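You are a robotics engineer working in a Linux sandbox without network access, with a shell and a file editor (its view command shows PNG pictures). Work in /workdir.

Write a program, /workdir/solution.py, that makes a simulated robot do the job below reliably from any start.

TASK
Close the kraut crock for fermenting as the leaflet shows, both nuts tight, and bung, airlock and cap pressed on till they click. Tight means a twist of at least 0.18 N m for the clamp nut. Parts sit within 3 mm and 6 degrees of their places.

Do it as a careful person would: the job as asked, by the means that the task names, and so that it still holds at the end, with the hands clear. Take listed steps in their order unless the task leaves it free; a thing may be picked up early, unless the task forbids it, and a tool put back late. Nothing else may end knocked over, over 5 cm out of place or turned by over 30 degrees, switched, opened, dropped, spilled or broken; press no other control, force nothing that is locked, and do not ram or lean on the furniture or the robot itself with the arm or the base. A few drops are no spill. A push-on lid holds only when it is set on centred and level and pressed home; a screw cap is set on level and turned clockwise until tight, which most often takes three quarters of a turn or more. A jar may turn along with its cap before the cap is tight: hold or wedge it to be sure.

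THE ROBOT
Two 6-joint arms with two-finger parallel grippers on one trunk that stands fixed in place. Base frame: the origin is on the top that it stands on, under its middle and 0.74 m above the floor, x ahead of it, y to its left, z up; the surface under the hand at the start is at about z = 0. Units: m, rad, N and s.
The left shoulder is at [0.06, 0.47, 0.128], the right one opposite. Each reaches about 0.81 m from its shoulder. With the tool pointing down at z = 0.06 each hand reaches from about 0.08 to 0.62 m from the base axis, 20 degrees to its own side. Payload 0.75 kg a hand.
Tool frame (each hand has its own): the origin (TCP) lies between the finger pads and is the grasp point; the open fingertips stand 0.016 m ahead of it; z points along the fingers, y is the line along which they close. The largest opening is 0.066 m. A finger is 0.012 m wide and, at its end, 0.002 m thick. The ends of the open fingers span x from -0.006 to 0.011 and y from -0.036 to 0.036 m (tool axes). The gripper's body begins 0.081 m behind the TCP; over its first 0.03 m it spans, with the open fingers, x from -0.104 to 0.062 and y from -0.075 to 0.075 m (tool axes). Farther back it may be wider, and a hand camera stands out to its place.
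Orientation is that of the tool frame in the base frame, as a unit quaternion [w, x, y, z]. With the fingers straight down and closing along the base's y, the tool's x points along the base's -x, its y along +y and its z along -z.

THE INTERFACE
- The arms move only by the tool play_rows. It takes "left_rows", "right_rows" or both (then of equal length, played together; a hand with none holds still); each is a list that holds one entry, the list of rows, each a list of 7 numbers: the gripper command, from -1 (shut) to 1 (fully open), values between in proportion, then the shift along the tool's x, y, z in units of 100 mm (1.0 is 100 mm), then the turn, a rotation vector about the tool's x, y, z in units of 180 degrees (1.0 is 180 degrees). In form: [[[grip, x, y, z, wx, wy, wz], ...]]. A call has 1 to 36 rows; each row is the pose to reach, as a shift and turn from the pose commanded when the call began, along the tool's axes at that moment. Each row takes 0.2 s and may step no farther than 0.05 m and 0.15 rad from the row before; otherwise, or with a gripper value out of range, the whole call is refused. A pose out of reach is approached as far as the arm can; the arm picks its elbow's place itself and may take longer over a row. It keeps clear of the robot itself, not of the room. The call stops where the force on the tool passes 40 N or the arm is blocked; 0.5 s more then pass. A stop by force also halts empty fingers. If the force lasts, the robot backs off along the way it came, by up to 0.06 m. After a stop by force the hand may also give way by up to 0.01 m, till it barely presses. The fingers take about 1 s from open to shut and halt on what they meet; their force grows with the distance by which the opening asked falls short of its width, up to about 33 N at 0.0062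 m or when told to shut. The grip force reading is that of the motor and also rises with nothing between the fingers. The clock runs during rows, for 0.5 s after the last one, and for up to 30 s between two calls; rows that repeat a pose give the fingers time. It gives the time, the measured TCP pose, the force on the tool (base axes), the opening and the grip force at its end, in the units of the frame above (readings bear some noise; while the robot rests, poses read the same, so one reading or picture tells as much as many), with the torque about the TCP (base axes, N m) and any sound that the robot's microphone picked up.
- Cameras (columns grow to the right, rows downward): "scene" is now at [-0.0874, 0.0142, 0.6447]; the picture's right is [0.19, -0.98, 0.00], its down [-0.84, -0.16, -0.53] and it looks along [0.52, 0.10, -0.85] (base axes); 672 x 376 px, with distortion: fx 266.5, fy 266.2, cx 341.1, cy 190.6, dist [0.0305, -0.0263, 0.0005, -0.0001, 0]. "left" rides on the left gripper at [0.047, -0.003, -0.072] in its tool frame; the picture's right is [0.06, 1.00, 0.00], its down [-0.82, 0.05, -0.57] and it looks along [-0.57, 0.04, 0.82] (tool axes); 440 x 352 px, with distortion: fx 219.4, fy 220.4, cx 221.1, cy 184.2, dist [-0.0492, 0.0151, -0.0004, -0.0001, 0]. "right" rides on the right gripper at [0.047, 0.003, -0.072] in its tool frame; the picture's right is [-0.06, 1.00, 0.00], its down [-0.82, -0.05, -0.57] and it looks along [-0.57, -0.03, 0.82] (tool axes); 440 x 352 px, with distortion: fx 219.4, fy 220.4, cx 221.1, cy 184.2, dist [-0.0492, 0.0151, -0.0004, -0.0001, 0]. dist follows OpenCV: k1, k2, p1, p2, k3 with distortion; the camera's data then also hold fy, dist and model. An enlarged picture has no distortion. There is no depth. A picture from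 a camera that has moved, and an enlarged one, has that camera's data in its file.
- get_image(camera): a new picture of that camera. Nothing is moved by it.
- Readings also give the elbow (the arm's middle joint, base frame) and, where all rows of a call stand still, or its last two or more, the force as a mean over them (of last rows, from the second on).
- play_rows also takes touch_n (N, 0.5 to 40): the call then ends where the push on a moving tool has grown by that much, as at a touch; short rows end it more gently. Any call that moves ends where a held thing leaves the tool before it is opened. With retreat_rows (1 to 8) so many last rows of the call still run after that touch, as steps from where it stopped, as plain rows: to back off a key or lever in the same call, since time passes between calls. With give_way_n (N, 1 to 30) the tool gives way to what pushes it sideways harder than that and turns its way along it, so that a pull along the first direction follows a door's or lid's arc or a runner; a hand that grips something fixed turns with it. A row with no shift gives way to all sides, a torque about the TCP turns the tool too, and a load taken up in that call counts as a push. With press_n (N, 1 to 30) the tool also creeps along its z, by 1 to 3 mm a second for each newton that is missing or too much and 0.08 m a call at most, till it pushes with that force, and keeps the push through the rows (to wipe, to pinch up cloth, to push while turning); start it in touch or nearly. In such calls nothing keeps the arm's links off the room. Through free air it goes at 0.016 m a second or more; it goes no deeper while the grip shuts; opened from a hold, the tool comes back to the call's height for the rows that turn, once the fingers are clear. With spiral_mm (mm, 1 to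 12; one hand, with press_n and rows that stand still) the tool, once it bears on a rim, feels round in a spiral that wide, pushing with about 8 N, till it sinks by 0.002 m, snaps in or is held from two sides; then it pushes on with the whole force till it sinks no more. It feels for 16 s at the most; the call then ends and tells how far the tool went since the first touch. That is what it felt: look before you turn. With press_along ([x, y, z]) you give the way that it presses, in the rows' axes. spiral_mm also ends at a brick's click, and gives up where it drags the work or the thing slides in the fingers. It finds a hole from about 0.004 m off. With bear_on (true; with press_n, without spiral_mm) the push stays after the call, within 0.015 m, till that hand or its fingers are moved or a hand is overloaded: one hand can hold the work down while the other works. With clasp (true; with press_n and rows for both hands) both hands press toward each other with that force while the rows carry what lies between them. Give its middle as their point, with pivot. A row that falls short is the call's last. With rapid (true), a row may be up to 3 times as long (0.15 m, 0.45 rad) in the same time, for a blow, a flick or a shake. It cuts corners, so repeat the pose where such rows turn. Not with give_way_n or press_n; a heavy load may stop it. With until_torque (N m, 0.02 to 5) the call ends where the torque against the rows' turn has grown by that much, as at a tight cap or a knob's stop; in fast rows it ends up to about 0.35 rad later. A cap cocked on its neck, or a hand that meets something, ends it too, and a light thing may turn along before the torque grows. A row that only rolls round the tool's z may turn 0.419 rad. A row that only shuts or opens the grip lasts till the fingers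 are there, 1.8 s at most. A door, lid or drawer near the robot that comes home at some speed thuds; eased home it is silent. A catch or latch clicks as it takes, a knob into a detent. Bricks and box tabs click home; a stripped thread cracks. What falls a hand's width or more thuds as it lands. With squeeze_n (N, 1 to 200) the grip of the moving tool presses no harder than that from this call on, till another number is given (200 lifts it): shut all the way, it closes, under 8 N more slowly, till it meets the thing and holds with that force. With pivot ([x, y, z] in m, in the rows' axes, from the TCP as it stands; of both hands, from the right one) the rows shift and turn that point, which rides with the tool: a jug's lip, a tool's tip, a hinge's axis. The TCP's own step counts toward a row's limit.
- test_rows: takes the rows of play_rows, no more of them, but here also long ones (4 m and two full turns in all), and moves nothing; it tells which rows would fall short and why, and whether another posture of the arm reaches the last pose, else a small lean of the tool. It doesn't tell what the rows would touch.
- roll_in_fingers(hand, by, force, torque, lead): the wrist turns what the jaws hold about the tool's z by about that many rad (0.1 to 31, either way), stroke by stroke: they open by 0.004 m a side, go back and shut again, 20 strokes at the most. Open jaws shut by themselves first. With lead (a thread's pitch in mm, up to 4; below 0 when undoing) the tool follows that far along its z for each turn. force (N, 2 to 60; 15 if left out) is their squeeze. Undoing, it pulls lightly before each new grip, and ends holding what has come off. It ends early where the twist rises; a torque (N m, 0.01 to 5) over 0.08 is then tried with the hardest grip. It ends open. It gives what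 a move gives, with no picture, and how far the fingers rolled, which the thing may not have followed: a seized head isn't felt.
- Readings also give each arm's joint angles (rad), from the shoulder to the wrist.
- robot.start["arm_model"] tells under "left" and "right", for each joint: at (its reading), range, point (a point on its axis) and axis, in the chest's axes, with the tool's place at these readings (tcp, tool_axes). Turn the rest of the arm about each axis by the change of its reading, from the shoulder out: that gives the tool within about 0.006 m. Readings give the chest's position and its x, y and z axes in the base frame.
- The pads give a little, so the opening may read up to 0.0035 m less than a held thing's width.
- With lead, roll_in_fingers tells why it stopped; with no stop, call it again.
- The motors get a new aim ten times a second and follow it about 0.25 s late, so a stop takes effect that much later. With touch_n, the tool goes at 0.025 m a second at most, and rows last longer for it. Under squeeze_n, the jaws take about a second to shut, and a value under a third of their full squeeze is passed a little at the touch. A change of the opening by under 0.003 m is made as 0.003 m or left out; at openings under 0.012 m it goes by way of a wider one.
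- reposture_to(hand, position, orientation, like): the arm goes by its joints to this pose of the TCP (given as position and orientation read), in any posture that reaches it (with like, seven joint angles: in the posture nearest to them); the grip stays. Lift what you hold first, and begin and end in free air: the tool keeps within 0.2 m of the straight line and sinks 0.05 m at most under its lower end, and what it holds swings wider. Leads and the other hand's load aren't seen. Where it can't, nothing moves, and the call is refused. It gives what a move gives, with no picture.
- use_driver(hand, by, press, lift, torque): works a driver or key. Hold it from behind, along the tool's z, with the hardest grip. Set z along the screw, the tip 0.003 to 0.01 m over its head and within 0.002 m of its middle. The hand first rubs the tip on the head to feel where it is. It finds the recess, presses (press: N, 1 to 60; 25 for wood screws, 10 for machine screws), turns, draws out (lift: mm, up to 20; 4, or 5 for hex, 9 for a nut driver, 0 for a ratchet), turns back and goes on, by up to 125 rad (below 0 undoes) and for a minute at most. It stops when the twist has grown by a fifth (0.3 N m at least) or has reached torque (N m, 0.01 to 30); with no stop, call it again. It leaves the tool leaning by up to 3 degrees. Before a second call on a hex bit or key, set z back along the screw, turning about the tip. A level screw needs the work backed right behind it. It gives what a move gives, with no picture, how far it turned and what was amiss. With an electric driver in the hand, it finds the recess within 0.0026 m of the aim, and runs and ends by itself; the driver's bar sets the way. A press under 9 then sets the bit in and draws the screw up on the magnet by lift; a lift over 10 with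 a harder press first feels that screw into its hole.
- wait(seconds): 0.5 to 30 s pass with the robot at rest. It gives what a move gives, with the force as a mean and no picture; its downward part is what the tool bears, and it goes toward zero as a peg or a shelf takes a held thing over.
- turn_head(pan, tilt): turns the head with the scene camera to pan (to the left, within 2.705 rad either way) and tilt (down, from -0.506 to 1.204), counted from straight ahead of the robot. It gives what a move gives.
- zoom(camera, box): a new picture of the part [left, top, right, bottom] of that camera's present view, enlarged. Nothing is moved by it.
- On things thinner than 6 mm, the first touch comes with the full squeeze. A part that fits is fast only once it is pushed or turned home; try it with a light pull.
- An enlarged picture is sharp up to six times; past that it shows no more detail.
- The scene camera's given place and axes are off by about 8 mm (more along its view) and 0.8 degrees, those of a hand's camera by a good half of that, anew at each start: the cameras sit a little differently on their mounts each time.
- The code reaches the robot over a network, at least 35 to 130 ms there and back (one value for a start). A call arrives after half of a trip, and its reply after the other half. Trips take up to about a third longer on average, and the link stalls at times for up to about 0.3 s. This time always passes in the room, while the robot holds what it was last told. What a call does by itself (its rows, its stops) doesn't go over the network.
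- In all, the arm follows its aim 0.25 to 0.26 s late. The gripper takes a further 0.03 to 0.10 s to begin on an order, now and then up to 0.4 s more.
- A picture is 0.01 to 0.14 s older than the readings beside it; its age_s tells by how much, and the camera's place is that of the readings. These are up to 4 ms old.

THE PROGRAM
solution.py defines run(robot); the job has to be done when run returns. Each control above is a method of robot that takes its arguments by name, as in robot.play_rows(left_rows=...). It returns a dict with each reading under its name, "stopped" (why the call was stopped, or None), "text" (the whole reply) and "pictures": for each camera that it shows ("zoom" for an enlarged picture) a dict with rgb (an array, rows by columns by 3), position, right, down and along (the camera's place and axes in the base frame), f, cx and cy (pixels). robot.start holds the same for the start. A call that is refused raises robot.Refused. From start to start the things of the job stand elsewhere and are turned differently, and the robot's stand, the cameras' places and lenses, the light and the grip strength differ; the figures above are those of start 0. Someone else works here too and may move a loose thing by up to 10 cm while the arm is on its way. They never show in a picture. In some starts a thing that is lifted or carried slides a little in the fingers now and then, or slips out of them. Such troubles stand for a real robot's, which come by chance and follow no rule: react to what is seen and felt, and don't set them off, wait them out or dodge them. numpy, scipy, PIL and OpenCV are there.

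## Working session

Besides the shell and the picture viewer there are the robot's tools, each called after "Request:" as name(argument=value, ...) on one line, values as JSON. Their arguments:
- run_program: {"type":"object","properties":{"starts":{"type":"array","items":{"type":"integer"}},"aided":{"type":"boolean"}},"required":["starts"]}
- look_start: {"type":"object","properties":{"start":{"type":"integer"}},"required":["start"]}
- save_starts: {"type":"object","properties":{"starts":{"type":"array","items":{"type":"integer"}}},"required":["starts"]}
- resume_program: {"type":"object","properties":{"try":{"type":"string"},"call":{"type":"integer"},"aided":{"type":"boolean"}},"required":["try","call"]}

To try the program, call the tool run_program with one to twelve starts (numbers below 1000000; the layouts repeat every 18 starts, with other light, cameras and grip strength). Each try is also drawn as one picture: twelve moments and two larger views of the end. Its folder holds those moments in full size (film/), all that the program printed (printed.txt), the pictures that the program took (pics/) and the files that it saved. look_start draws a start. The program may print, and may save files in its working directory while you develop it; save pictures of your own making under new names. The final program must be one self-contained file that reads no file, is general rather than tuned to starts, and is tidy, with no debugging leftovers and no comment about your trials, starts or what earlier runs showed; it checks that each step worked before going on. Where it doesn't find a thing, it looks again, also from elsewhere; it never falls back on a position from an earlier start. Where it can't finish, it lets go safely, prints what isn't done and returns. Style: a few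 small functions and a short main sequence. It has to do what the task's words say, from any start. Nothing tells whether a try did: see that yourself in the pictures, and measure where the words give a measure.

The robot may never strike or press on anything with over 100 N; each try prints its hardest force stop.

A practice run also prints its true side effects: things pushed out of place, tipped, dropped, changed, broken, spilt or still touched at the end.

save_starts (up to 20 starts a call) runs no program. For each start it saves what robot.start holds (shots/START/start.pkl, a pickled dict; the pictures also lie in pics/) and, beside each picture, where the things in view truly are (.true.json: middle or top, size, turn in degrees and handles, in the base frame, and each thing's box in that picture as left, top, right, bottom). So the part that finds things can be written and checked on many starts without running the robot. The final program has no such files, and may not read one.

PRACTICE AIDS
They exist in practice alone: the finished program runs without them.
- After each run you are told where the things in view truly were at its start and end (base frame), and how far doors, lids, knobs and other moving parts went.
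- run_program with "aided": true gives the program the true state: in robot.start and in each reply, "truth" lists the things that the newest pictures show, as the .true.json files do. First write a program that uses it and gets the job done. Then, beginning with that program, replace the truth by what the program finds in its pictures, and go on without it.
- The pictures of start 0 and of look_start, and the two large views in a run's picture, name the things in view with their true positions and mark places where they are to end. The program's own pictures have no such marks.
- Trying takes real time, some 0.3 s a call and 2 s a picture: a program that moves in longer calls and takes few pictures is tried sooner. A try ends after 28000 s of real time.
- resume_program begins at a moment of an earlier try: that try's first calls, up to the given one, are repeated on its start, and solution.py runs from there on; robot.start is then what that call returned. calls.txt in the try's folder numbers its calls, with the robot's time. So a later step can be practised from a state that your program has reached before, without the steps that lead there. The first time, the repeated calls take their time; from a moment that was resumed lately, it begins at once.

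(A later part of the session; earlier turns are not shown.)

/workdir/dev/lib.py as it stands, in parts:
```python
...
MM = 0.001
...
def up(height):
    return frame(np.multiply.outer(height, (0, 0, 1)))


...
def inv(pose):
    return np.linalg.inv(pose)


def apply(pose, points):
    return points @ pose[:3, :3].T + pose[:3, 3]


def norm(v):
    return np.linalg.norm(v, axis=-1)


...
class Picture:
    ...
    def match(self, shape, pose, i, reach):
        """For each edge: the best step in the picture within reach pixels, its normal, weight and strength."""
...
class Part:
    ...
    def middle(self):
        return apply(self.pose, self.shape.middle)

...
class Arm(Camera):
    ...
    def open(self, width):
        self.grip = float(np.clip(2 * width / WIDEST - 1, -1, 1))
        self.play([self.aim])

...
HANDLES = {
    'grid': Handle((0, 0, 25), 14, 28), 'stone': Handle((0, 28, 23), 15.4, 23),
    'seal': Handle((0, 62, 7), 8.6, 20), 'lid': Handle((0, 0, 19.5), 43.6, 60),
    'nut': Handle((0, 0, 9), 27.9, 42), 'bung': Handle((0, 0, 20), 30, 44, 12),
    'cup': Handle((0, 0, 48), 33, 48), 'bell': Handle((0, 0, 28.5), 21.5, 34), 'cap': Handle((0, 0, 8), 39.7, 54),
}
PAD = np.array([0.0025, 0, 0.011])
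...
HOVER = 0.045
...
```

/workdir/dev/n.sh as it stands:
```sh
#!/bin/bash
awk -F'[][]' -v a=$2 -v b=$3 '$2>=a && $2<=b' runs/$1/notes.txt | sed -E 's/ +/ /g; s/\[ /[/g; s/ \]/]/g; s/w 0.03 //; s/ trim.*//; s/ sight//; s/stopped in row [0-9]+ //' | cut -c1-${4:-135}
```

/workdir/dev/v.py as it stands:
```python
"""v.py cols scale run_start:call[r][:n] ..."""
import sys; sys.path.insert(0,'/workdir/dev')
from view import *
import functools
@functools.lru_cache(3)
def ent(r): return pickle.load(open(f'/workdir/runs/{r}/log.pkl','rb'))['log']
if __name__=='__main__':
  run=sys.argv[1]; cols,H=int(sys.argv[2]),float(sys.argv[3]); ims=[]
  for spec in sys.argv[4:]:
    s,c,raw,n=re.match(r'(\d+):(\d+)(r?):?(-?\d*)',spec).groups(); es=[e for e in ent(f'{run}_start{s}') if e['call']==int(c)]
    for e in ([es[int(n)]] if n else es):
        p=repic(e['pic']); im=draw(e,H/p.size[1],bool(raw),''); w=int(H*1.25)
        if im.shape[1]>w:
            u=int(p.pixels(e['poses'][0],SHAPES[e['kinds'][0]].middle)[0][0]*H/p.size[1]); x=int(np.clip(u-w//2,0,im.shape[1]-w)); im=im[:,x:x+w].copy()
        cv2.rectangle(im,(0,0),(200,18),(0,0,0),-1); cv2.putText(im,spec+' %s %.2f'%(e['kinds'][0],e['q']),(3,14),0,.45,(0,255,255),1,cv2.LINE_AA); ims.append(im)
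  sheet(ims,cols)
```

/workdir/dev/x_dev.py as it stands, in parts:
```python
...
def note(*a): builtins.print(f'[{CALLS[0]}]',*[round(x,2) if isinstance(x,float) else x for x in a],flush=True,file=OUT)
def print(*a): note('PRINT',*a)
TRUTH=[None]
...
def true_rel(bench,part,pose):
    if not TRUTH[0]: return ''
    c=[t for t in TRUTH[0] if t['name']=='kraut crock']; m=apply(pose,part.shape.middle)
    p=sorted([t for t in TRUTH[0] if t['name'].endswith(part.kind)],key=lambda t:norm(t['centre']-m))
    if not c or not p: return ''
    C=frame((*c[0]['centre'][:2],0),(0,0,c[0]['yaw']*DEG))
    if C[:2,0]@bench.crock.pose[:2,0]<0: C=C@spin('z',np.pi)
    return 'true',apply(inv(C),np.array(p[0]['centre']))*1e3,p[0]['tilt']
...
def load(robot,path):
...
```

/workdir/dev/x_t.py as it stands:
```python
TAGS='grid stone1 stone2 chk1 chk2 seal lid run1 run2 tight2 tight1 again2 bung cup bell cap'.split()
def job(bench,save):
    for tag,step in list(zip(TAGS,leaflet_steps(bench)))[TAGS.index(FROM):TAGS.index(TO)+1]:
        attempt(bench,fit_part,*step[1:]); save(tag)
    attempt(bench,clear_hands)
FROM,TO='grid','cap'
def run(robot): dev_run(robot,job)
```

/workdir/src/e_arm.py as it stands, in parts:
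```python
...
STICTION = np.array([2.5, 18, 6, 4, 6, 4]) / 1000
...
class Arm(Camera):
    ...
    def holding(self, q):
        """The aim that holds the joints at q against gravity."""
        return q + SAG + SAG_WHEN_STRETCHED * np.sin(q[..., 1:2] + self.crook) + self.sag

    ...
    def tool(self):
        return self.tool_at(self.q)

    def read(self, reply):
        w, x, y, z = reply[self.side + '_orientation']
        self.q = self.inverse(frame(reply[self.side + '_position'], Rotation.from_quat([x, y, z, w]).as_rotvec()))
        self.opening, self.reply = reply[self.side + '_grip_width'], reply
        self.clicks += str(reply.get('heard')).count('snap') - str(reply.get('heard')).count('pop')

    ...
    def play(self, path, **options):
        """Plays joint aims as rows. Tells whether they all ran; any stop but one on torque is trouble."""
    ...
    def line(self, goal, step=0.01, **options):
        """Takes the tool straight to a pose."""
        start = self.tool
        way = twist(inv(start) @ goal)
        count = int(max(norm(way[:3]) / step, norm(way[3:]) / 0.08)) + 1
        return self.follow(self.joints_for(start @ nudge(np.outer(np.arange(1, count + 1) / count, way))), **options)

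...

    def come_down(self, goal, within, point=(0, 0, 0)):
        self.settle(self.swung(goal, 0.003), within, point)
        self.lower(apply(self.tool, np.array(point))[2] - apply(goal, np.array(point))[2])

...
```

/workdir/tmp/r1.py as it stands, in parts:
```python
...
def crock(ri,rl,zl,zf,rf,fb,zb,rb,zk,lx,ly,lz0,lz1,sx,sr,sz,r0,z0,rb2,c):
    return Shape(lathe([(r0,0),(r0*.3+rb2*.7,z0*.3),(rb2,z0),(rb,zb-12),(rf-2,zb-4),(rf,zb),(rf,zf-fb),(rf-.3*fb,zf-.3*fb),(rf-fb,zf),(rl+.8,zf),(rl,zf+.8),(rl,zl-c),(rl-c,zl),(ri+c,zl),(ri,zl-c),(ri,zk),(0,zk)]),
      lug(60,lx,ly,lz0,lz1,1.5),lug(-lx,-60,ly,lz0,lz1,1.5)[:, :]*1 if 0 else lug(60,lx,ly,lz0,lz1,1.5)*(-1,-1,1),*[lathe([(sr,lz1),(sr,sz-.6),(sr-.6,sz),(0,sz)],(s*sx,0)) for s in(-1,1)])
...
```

View /workdir/tmp/a.png

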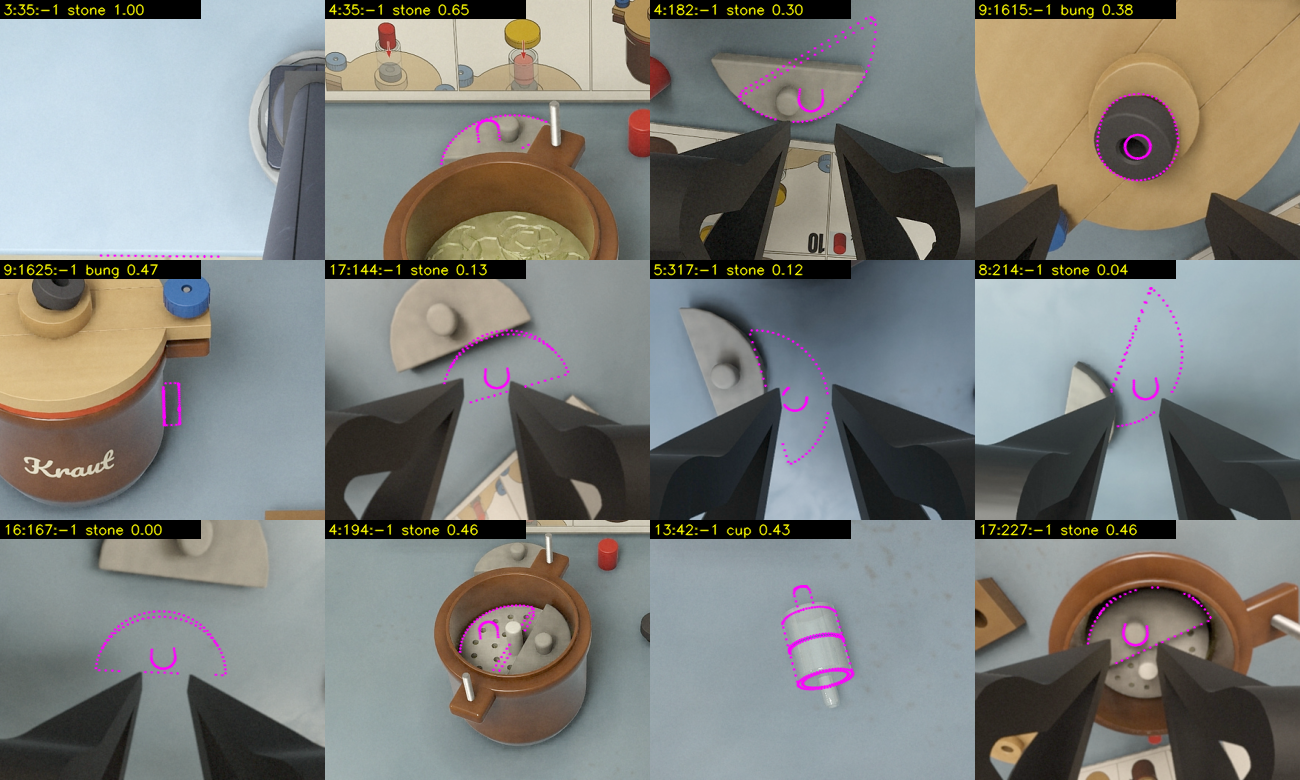

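```bash
cd /workdir && cat > tmp/w7.py <<'E'
import re,glob,numpy as np,pickle
from collections import defaultdict
D=defaultdict(list)
for f in sorted(glob.glob('/workdir/runs/034_start*/notes.txt')):
    s=f.split('start')[1].split('/')[0]; mv=pickle.load(open(f.replace('notes.txt','log.pkl'),'rb'))['moves']
    calls=np.array([m['call'] for m in mv])
    for l in open(f):
        m=re.match(r'\[(\d+)\] +sight (\w+) (\w) \S+ \S+ own ([\d.]+)/([\d.]+)',l)
        if m:
            c,k,side,a,b=m.groups(); r=mv[np.searchsorted(calls,int(c))-1]['reply']; side={'l':'left','r':'right'}[side]
            w=r[side+'_grip_width']*1e3; op=dict(grid=28,stone=23,seal=20,lid=60,nut=42,bung=44,cup=48,bell=34,cap=54)[k]
            D[k,w<op-3].append((float(a),float(b),f'{s}:{c}'))
for k in sorted(D):
    v=D[k]; f=lambda x:'%s(%.2f/%.2f)'%(x[2],x[0],x[1])
    print(k,len(v),'med %.2f/%.2f'%tuple(np.median([x[:2] for x in v],0)),'near',*map(f,sorted(v)[:3]),'far',*map(f,sorted(v,key=lambda x:x[1])[:5]))
E
python3 tmp/w7.py
```

```text
('bell', False) 7 med 1.00/1.00 near 1:3872(0.91/1.00) 6:2050(1.00/0.94) 14:2024(1.00/1.00) far 6:2050(1.00/0.94) 1:3872(0.91/1.00) 14:2024(1.00/1.00) 16:1799(1.00/1.00) 4:1377(1.00/1.00)
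('bell', True) 54 med 0.98/1.00 near 14:1972(0.87/0.32) 14:1980(0.88/0.27) 14:1958(0.91/0.27) far 14:1941(0.95/0.19) 14:1961(0.95/0.23) 14:1994(0.95/0.23) 14:1997(0.95/0.24) 14:1835(1.00/0.27)
('bung', False) 25 med 0.88/0.86 near 9:1611(0.48/0.49) 9:1597(0.50/0.70) 8:1321(0.84/0.83) far 9:1611(0.48/0.49) 9:1597(0.50/0.70) 14:1643(0.88/0.82) 6:1884(0.89/0.82) 14:1637(0.90/0.83)
('bung', True) 67 med 0.53/0.33 near 8:1282(0.26/0.00) 16:1674(0.27/0.79) 8:1291(0.31/0.00) far 1:3598(0.41/0.00) 1:3608(0.42/0.00) 1:3611(0.43/0.00) 1:3614(0.45/0.00) 1:3621(0.43/0.00)
('cap', False) 127 med 0.98/1.00 near 16:2324(0.86/0.96) 16:1866(0.87/0.94) 16:1947(0.87/0.96) far 16:1866(0.87/0.94) 16:1911(0.92/0.94) 16:1871(0.95/0.96) 16:1886(0.91/0.96) 16:1891(0.94/0.96)
('cap', True) 26 med 1.00/0.95 near 8:1487(0.88/0.94) 4:1435(0.94/0.57) 14:2063(0.98/0.91) far 4:1435(0.94/0.57) 14:2074(1.00/0.86) 14:2090(1.00/0.88) 14:2051(1.00/0.89) 14:2054(1.00/0.89)
('cup', False) 9 med 0.89/0.77 near 16:1753(0.78/0.75) 1:3788(0.84/0.72) 7:1035(0.85/0.78) far 6:1975(0.91/0.69) 1:3788(0.84/0.72) 8:1410(0.91/0.72) 16:1753(0.78/0.75) 14:1747(0.96/0.77)
('cup', True) 25 med 0.85/0.67 near 16:1744(0.72/0.61) 16:1735(0.72/0.63) 4:1275(0.72/0.78) far 1:3779(0.82/0.18) 14:1738(0.95/0.50) 1:3761(0.77/0.52) 1:3763(0.78/0.52) 1:3770(0.80/0.54)
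('grid', False) 12 med 0.95/0.95 near 6:125(0.84/0.90) 13:124(0.90/0.95) 8:122(0.91/0.95) far 1:126(0.96/0.89) 16:154(0.96/0.90) 6:125(0.84/0.90) 9:121(0.96/0.91) 13:124(0.90/0.95)
('grid', True) 52 med 0.94/0.92 near 1:113(0.76/0.92) 9:107(0.78/0.96) 5:131(0.79/0.93) far 14:106(0.96/0.48) 6:93(0.99/0.74) 17:93(0.94/0.76) 16:121(0.95/0.79) 14:95(0.94/0.80)
('lid', False) 9 med 0.93/0.98 near 6:406(0.89/0.97) 4:343(0.91/0.99) 16:740(0.92/0.98) far 14:582(0.93/0.95) 1:393(0.93/0.97) 13:478(0.99/0.97) 6:406(0.89/0.97) 16:740(0.92/0.98)
('lid', True) 32 med 0.90/0.96 near 14:566(0.75/0.92) 14:577(0.77/0.92) 14:569(0.77/0.93) far 14:566(0.75/0.92) 14:577(0.77/0.92) 14:569(0.77/0.93) 16:721(0.91/0.94) 13:456(0.95/0.95)
('nut', False) 561 med 0.67/0.48 near 6:685(0.47/0.00) 14:830(0.47/0.27) 6:626(0.48/0.00) far 1:639(0.55/0.00) 1:654(0.56/0.00) 1:1751(0.59/0.00) 1:1778(0.59/0.00) 1:1792(0.60/0.00)
('nut', True) 65 med 0.73/0.32 near 1:615(0.50/0.42) 9:549(0.55/0.04) 9:546(0.56/0.09) far 14:936(0.70/0.00) 14:947(0.71/0.00) 16:765(0.62/0.00) 16:769(0.59/0.00) 16:776(0.57/0.00)
('seal', False) 10 med 0.78/0.90 near 13:390(0.64/0.90) 16:696(0.68/0.92) 9:304(0.71/0.89) far 6:328(0.74/0.77) 14:538(0.88/0.80) 7:305(0.84/0.81) 4:298(0.86/0.87) 9:304(0.71/0.89)
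('seal', True) 51 med 0.80/0.99 near 13:351(0.48/1.00) 1:301(0.64/0.97) 6:314(0.64/0.99) far 14:534(0.74/0.74) 14:397(0.82/0.94) 14:514(0.83/0.95) 14:395(0.85/0.96) 14:409(0.83/0.96)
('stone', False) 54 med 0.69/0.85 near 16:469(0.32/0.10) 16:271(0.32/0.65) 16:484(0.34/0.10) far 16:469(0.32/0.10) 16:484(0.34/0.10) 4:223(0.62/0.17) 4:253(0.48/0.17) 14:189(0.43/0.20)
('stone', True) 113 med 0.81/0.75 near 7:212(0.18/0.12) 7:209(0.20/0.18) 16:453(0.30/0.84) far 16:527(0.56/0.00) 17:256(0.37/0.00) 17:261(0.47/0.00) 3:166(0.60/0.00) 7:212(0.18/0.12)
```

```bash
cd /workdir && for x in "16 168 552" "14 130 235" "13 140 245" "1 195 250" "7 195 236" "17 160 300"; do set -- $x; echo == $1; dev/n.sh 034_start$1 $2 $3 112 | grep -v TEST| sed 's/ own / /; s/stone //'; done
```

```text
== 16
[189] picked left cost 2.4 lean 1 w 14.7 [-0.1 -0.1 1.4 0.9 0.1 -1.2]
[222] picked right cost 0.8 lean 11 w 14.7 [0.6 -1.3 1.3 0.5 0.3 -1.1]
[227] r 0.77 0.75 0.73/0.80 [-0.2 31.1 146.8] true [0.2 31.3 147.] 1 mis [1.6 53.3 1.6]
[229] r 0.78 0.77 0.74/0.81 [-0.6 31.2 146.9] true [0.2 31.3 147.] 1 mis [1.7 53.3 1.7]
[239] r 0.75 0.78 0.87/0.85 [0.6 30.2 127.5] true [1.3 30.4 128.] 1 mis [0.8 34. 0.7]
[242] r 0.66 0.75 0.34/0.81 [1.1 29.8 104.] true [1.3 30.4 105.] 1 mis [1.1 10.5 0.2]
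[256] r 0.69 0.71 0.39/0.22 [0.6 33.4 93.6] true [-1.8 31. 94.] 0 mis [3.9 0.1 1.3]
[256] PRINT trying again: the does not sit right
[271] r 0.67 0.74 0.32/0.65 [-0.7 29.4 92.6] true [-1.8 31. 94.] 0 mis [0.7 -1. 2.4]
[271] == saved stone1 373 s cpu 56
[291] picked left cost 2.3 lean 1 w 14.7 [-0.3 -0.5 2.5 -0.4 -0.8 -0.2]
[320] picked right cost 0.7 lean 2 w 15.0 [-1.5 1.6 2. 0.3 -0.4 -0.3]
[325] r 0.55 0.71 0.59/0.56 [0.1 -29.2 147.2] true [0.6 -29.1 147.] 0 mis [0.3 53.6 0.4]
[327] r 0.55 0.65 0.60/0.33 [0.4 -30. 148.5] true [-0.4 -29.3 147.] 0 mis [0.6 55. 6.8]
[338] r 0.43 0.72 0.52/0.64 [-0.9 -29.4 124.5] true [-1.6 -28.4 124.] 6 mis [1. 30.9 1.]
[341] r 0.6 0.74 0.89/0.72 [0.5 -29.2 108.1] true [0.4 -28.2 108.] 5 mis [0.6 14.6 5.7]
[354] r 0.65 0.76 0.88/0.88 [-2.5 -31.8 93.7] true [-2.3 -30.5 94.] 0 mis [3.4 0.1 0.6]
[354] PRINT trying again: the does not sit right
[369] r 0.54 0.78 0.94/0.90 [-2.9 -31.8 94.1] true [-2.3 -30.5 94.] 0 mis [3.7 0.5 0.6]
[380] picked right cost 1.0 lean 1 w 14.7 [-0.2 -0.3 1.5 1. 0.6 0.2]
[384] r 0.56 0.74 0.72/0.70 [2.8 -30. 151.8] true [3.5 -28.8 152.] 1 mis [2.9 58.2 0.4]
[388] r 0.54 0.75 0.75/0.75 [-1.1 -30.4 142.1] true [-0.4 -29.3 142.] 1 mis [1.4 48.5 0.2]
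[394] r 0.54 0.72 0.82/0.56 [-0.9 -28.8 128.9] true [-0.6 -28.3 128.] 2 mis [1.2 35.4 0.9]
[397] r 0.68 0.75 0.94/0.82 [-0. -29.4 105.1] true [0.6 -29.1 105.] 1 mis [0.1 11.5 0.6]
[410] r 0.63 0.77 0.95/0.88 [1.3 -29.4 93.7] true [1.4 -28. 94.] 0 mis [1.4 0.1 0.7]
[410] == saved stone2 538 s cpu 81
[424] r 0.72 0.78 0.45/0.84 [-1.8 32.3 94.5] true [-1.9 32. 94.] 0 mis [3.3 0.9 3.]
[434] picked right cost 0.9 lean 10 w 14.7 [0.5 -0.5 -0.4 -0.2 -0.2 0.1]
[438] r 0.81 0.74 0.76/0.76 [-0.1 27.4 153.7] true [0.7 27.3 154.] 0 mis [2.1 60.1 0.7]
[441] r 0.78 0.74 0.78/0.77 [-0.3 28.8 146.6] true [0.4 29.3 147.] 0 mis [0.8 53. 0.3]
[450] r 0.77 0.79 0.87/0.90 [0.2 29.7 125.1] true [0.3 30.3 125.] 2 mis [0.3 31.6 1.7]
[453] r 0.68 0.71 0.30/0.84 [0.4 28.3 101.5] true [0.6 28.3 102.] 0 mis [1.4 7.9 0.3]
[469] r 0.69 0.68 0.32/0.10 [0.2 32.9 93.8] true [3.4 29.6 94.] 0 mis [3.4 0.3 0.3]
[469] PRINT trying again: the does not sit right
[484] r 0.73 0.69 0.34/0.10 [0.3 33.4 92.3] true [3.4 29.6 94.] 0 mis [3.9 -1.3 0.5]
[499] picked right cost 1.2 lean 0 w 15.0 [-0.3 -0.3 2.8 -0.4 0.1 -1.]
[503] r 0.77 0.73 0.77/0.71 [-0.7 29.7 148.8] true [0.3 30.3 148.] 1 mis [0.7 55.3 1.1]
[506] r 0.79 0.74 0.86/0.75 [0.7 28.1 143.9] true [1.6 28.4 143.] 1 mis [1.6 50.4 0.9]
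[511] r 0.78 0.73 0.88/0.74 [-0.4 29.8 138.4] true [0.3 30.3 138.] 1 mis [0.5 44.8 0.7]
[516] r 0.82 0.77 0.94/0.87 [0. 29.9 126.2] true [0.3 30.3 126.] 0 mis [0.4 32.7 0.9]
[519] r 0.75 0.73 0.44/0.45 [-0.1 29. 107.4] true [0.3 30.3 107.] 0 mis [0.5 13.8 10.5]
[527] r 0.69 0.73 0.56/0.00 [-0.4 29.6 103.2] true [0.3 30.3 102.] 11 mis [0.4 9.6 1.2]
[538] r 0.73 0.79 0.74/0.98 [-1.9 28.3 93.1] true [-1.5 29. 94.] 0 mis [2.2 -0.4 1.2]
[538] == saved chk1 670 s cpu 107
[552] r 0.56 0.82 0.91/0.91 [1.1 -29.6 94.2] true [1.5 -29. 94.] 0 mis [1.1 0.6 0.6]
[552] == saved chk2 686 s cpu 112
== 14
[140] picked left cost 1.9 lean 11 w 14.9 [-0.2 1.6 0.8 1.5 -1. 0.6]
[145] l 0.86 0.81 0.91/0.78 [0. 29.3 144.] true [0.2 29.7 143.] 1 mis [0.3 50.4 2.4]
[148] l 0.85 0.78 0.89/0.73 [-0.4 30.4 144.7] true [0.5 30.7 145.] 1 mis [0.9 51.1 0.6]
[156] l 0.88 0.81 0.95/0.91 [-0.1 30. 125.7] true [0.2 29.7 126.] 2 mis [0.5 32.1 1.]
[159] l 0.8 0.79 0.62/0.79 [0.3 28.4 103.1] true [0.8 28.4 103.] 2 mis [1.2 9.6 0.6]
[173] l 0.74 0.81 0.64/0.85 [2.5 30.5 94.5] true [3.3 29.6 94.] 0 mis [2.7 0.9 1.2]
[173] PRINT trying again: the does not sit right
[189] r 0.73 0.77 0.43/0.20 [1.4 32.6 93.] true [3.3 29.6 94.] 0 mis [3.4 -0.6 1.3]
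[203] picked right cost 1.8 lean 8 w 14.9 [1.5 1.1 1.2 -0.2 -0.5 0.6]
[207] r 0.74 0.76 0.81/0.64 [-0.1 29.8 144.5] true [0.2 29.7 145.] 1 mis [0.2 50.9 0.8]
[210] r 0.75 0.78 0.74/0.66 [1. 28.7 142.6] true [0.8 28.4 144.] 2 mis [1.3 49. 0.5]
[218] r 0.68 0.78 0.79/0.73 [0.1 28.4 130.8] true [0.8 28.4 131.] 1 mis [1.1 37.3 0.2]
[221] r 0.72 0.78 0.71/0.22 [-0.2 28.5 104.8] true [-0.2 28.8 104.] 1 mis [1. 11.3 0.7]
[233] r 0.67 0.79 0.70/0.83 [1.8 28.1 93.4] true [2.3 26.8 94.] 0 mis [2.3 -0.1 1.4]
[233] == saved stone1 366 s cpu 58
== 13
[144] picked left cost 1.2 lean 10 w 14.8 [0. 0.3 0.4 0.4 -0.4 -0.]
[148] l 0.74 0.76 0.83/0.73 [-0.4 31.3 150.4] true [-1. 31. 150.] 1 mis [1.8 56.8 0.8]
[151] l 0.77 0.8 0.83/0.86 [-0.5 28.9 145.1] true [-1. 29. 145.] 1 mis [0.8 51.6 1.7]
[160] l 0.73 0.77 0.83/0.74 [0.1 29.6 131.3] true [0. 30. 131.] 1 mis [0.2 37.7 0.4]
[163] l 0.63 0.78 0.61/0.84 [-0.6 29.5 102.6] true [-1. 30. 104.] 1 mis [0.6 9. 1.6]
[178] l 0.66 0.79 0.61/0.87 [-2.6 27.7 93.6] true [-3. 28. 94.] 0 mis [3.2 0. 0.3]
[178] PRINT trying again: the does not sit right
[193] l 0.59 0.74 0.70/0.86 [-3.1 28. 93.7] true [-3. 28. 94.] 0 mis [3.4 0.1 1.5]
[207] picked left cost 1.4 lean 9 w 14.8 [-0.3 0.6 0.4 1.5 0.4 -0.8]
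[211] l 0.72 0.76 0.80/0.81 [0.4 30.5 146.3] true [0. 30. 146.] 1 mis [1. 52.7 1.1]
[213] l 0.73 0.75 0.84/0.80 [0.3 30.5 147.1] true [0. 30. 147.] 1 mis [1. 53.5 1.]
[223] l 0.74 0.79 0.93/0.88 [-0.2 29.6 128.3] true [0. 30. 128.] 1 mis [0.2 34.7 0.5]
[226] l 0.58 0.76 0.50/1.00 [0.4 30.3 100.7] true [0. 30. 101.] 1 mis [0.8 7.1 0.7]
[242] l 0.62 0.77 0.56/0.75 [0.8 32.1 94.4] true [1. 32. 94.] 0 mis [2.7 0.9 2.]
[242] == saved stone1 344 s cpu 52
== 1
[197] picked left cost 2.7 lean 20 w 14.7 [0.6 0.9 -0.4 0. -0.1 0.9]
[202] l 0.57 0.74 0.64/0.64 [-0.3 -28.7 147.1] true [-1. -28.1 147.] 0 mis [0.9 53.6 0.5]
[204] l 0.55 0.73 0.58/0.60 [-0.3 -28.4 147.4] true [-0. -28. 147.] 0 mis [1.1 53.8 0.6]
[213] l 0.62 0.76 0.75/0.90 [-1.2 -28.7 129.4] true [-1. -28.1 129.] 0 mis [1.4 35.8 2.4]
[216] l 0.68 0.74 0.93/0.75 [-1.6 -29.2 105.8] true [-1. -29.1 105.] 3 mis [1.6 12.2 0.6]
[232] l 0.66 0.75 0.90/0.82 [1. -32.4 93.8] true [1.1 -32. 94.] 0 mis [3. 0.2 0.]
[232] PRINT trying again: the does not sit right
[247] l 0.54 0.77 0.34/0.84 [1.3 -31.4 94.8] true [1.1 -32. 94.] 0 mis [2.3 1.3 1.9]
[247] == saved stone2 360 s cpu 54
== 7
[204] picked left cost 0.8 lean 1 w 14.9 [0.8 -0.7 0.7 -0. 1.2 0.5]
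[209] l 0.57 0.72 0.20/0.18 [-1. -32. 152.8] true [-0.4 -33. 144.] 1 mis [2.7 59.2 1.4]
[212] l 0.62 0.7 0.18/0.12 [-0.2 -29.3 145.5] true [0.5 -30. 136.] 0 mis [0.3 51.9 0.5]
[217] STOP (left hand): the held thing left the tool
[218] PRINT trying again: the arm was held up: (left hand): the held thing left the tool; the commanded pose is 
[235] l 0.73 0.81 0.76/0.85 [-0.3 -29. 93.7] true [-0.5 -29. 94.] 0 mis [0.6 0.2 3.1]
[235] == saved stone2 350 s cpu 52
== 17
[167] picked left cost 1.0 lean 1 w 14.7 [-0.3 1.8 -1.1 -0.3 1.2 -1.3]
[171] l 0.79 0.75 0.79/0.77 [-1.9 29.7 151.3] true [-3. 29.1 151.] 1 mis [1.9 57.7 0.8]
[174] l 0.73 0.79 0.72/0.90 [-1.3 30.4 140.8] true [-2. 29.1 140.] 1 mis [1.6 47.2 0.5]
[184] l 0.77 0.8 0.94/0.88 [-0.6 30.1 124.9] true [-1. 29.1 125.] 2 mis [0.8 31.3 1.9]
[187] l 0.56 0.8 0.35/0.76 [-0.3 29.1 103.1] true [-1. 28.1 103.] 1 mis [0.6 9.6 0.9]
[203] failed [22. 233. 35. 3. 237. 16.] [83. 365. 53. 41. 324. 23.]
[203] PRINT trying again: the is not seen at the crock
[223] l 0.57 0.76 0.40/0.48 [5.3 28. 93.6] true [1. 28. 94.] 0 mis [5.5 0.1 0.9]
[237] picked left cost 1.3 lean 1 w 14.9 [-2. -1.5 -1.2 0.6 0.7 -1.9]
[241] l 0.78 0.77 0.86/0.72 [0.5 29. 148.7] true [0. 29. 149.] 1 mis [0.8 55.2 1.]
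[243] l 0.77 0.77 0.88/0.76 [0.2 29.1 150.] true [0. 29. 150.] 1 mis [0.5 56.5 1.3]
[253] l 0.75 0.82 0.88/0.94 [-2.2 29.3 126.8] true [-2. 29.1 126.] 1 mis [2.2 33.3 0.6]
[256] l 0.56 0.77 0.37/0.00 [-2.6 29.2 101.9] true [-3. 29.1 102.] 1 mis [2.6 8.4 0.6]
[261] l 0.59 0.77 0.47/0.00 [-1.2 28.5 102.6] true [-1. 29.1 104.] 0 mis [1.6 9.1 0.5]
[273] l 0.61 0.78 0.51/0.73 [-1.8 30.9 94.4] true [-2.9 31.1 94.] 0 mis [2.3 0.8 1.]
[273] == saved stone1 393 s cpu 61
[297] STOP (left hand): the force on the tool passed its limit at 40 N (the readings are from after the 
[298] PRINT trying again: the arm was held up: (left hand): the force on the tool passed its limit at 40 N (the 
```

```bash
cd /workdir && python3 dev/v.py 034 4 260 16:256r 16:256 16:469r 16:469 14:189r 14:189 17:223r 17:223
```

```text
(no output)
```

View /workdir/tmp/a.png

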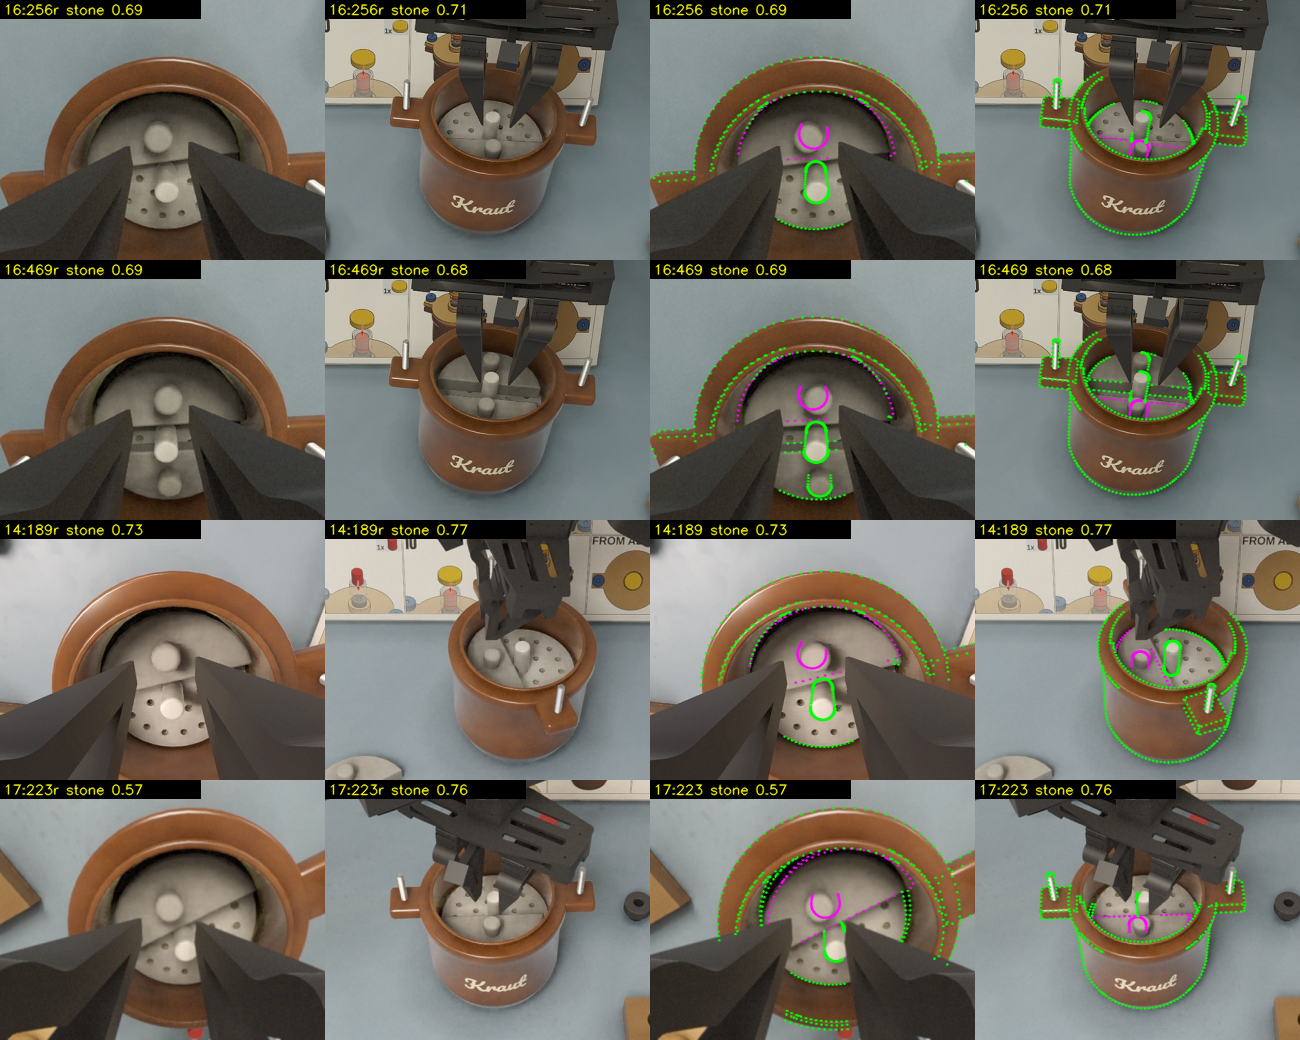

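```bash
cd /workdir && python3 - <<'E'
import re
p='src/e_arm.py'; s=open(p).read()
s=s.replace('''    def come_down(self''','''    def rise(self, height):
        """Lifts the tool by the shoulder alone, so that the fingers don't stray sideways."""
        lift = self.holding(self.q)[1] - STICTION[1] - height / norm((self.tool[:3, 3] - self.shoulder)[:2])
        self.play([np.r_[self.aim[0], lift, self.aim[2:]] for lift in np.linspace(self.aim[1], lift, 5)[[1, 2, 3, 4, 4]]])

    def come_down(self''')
open(p,'w').write(s)
E
cat > dev/x_st.py <<'E'
BENCH=[None]
def where(tag,arm,part):
    TRUTH[0]=BENCH[0].head.robot.zoom(camera='scene',box=[150,0,550,224]).get('truth'); t1=TRUTH[0]
    TRUTH[0]=t1+arm.robot.zoom(camera=arm.side,box=[0,0,440,352]).get('truth')
    pose=part.pose if part.pose is not None else arm.tool@part.in_hand
    C=inv(BENCH[0].crock.pose)
    note('  at',tag,*true_rel(BENCH[0],part,pose)[1:],'tcp',apply(C@arm.tool,PAD)*1e3,'aim-q',((arm.aim-arm.holding(arm.q))*1e3).round())
MODE=[0]
def let_go(arm):
    part, arm.load = arm.load, None
    part.pose, part.squashed = arm.tool @ part.in_hand, None
    on=part.middle[2]>.06
    if on: where('lowered',arm,part)
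    arm.open(HANDLES[part.kind].opening * MM)
    if on: where('opened',arm,part)
    MODE[0]+=on
    if MODE[0]%2:
        arm.rise(.02)
        if on: where('risen',arm,part)
        arm.line(up(HOVER-.02) @ arm.tool)
    else:
        arm.line(up(HOVER) @ arm.tool)
    if on: where('lifted',arm,part)
_hover=hover
def hover(bench,arm,*a,**k):
    BENCH[0]=bench; r=_hover(bench,arm,*a,**k)
    if len(a)>4: where('hovered',arm,arm.load)
    return r
_enter=enter
def enter(bench,*a):
    BENCH[0]=bench; return _enter(bench,*a)
FROM,TO='grid','stone2'
E
python3 build.py dev/x_dev.py dev/x_t.py dev/x_st.py
```

```text
(no output)
```

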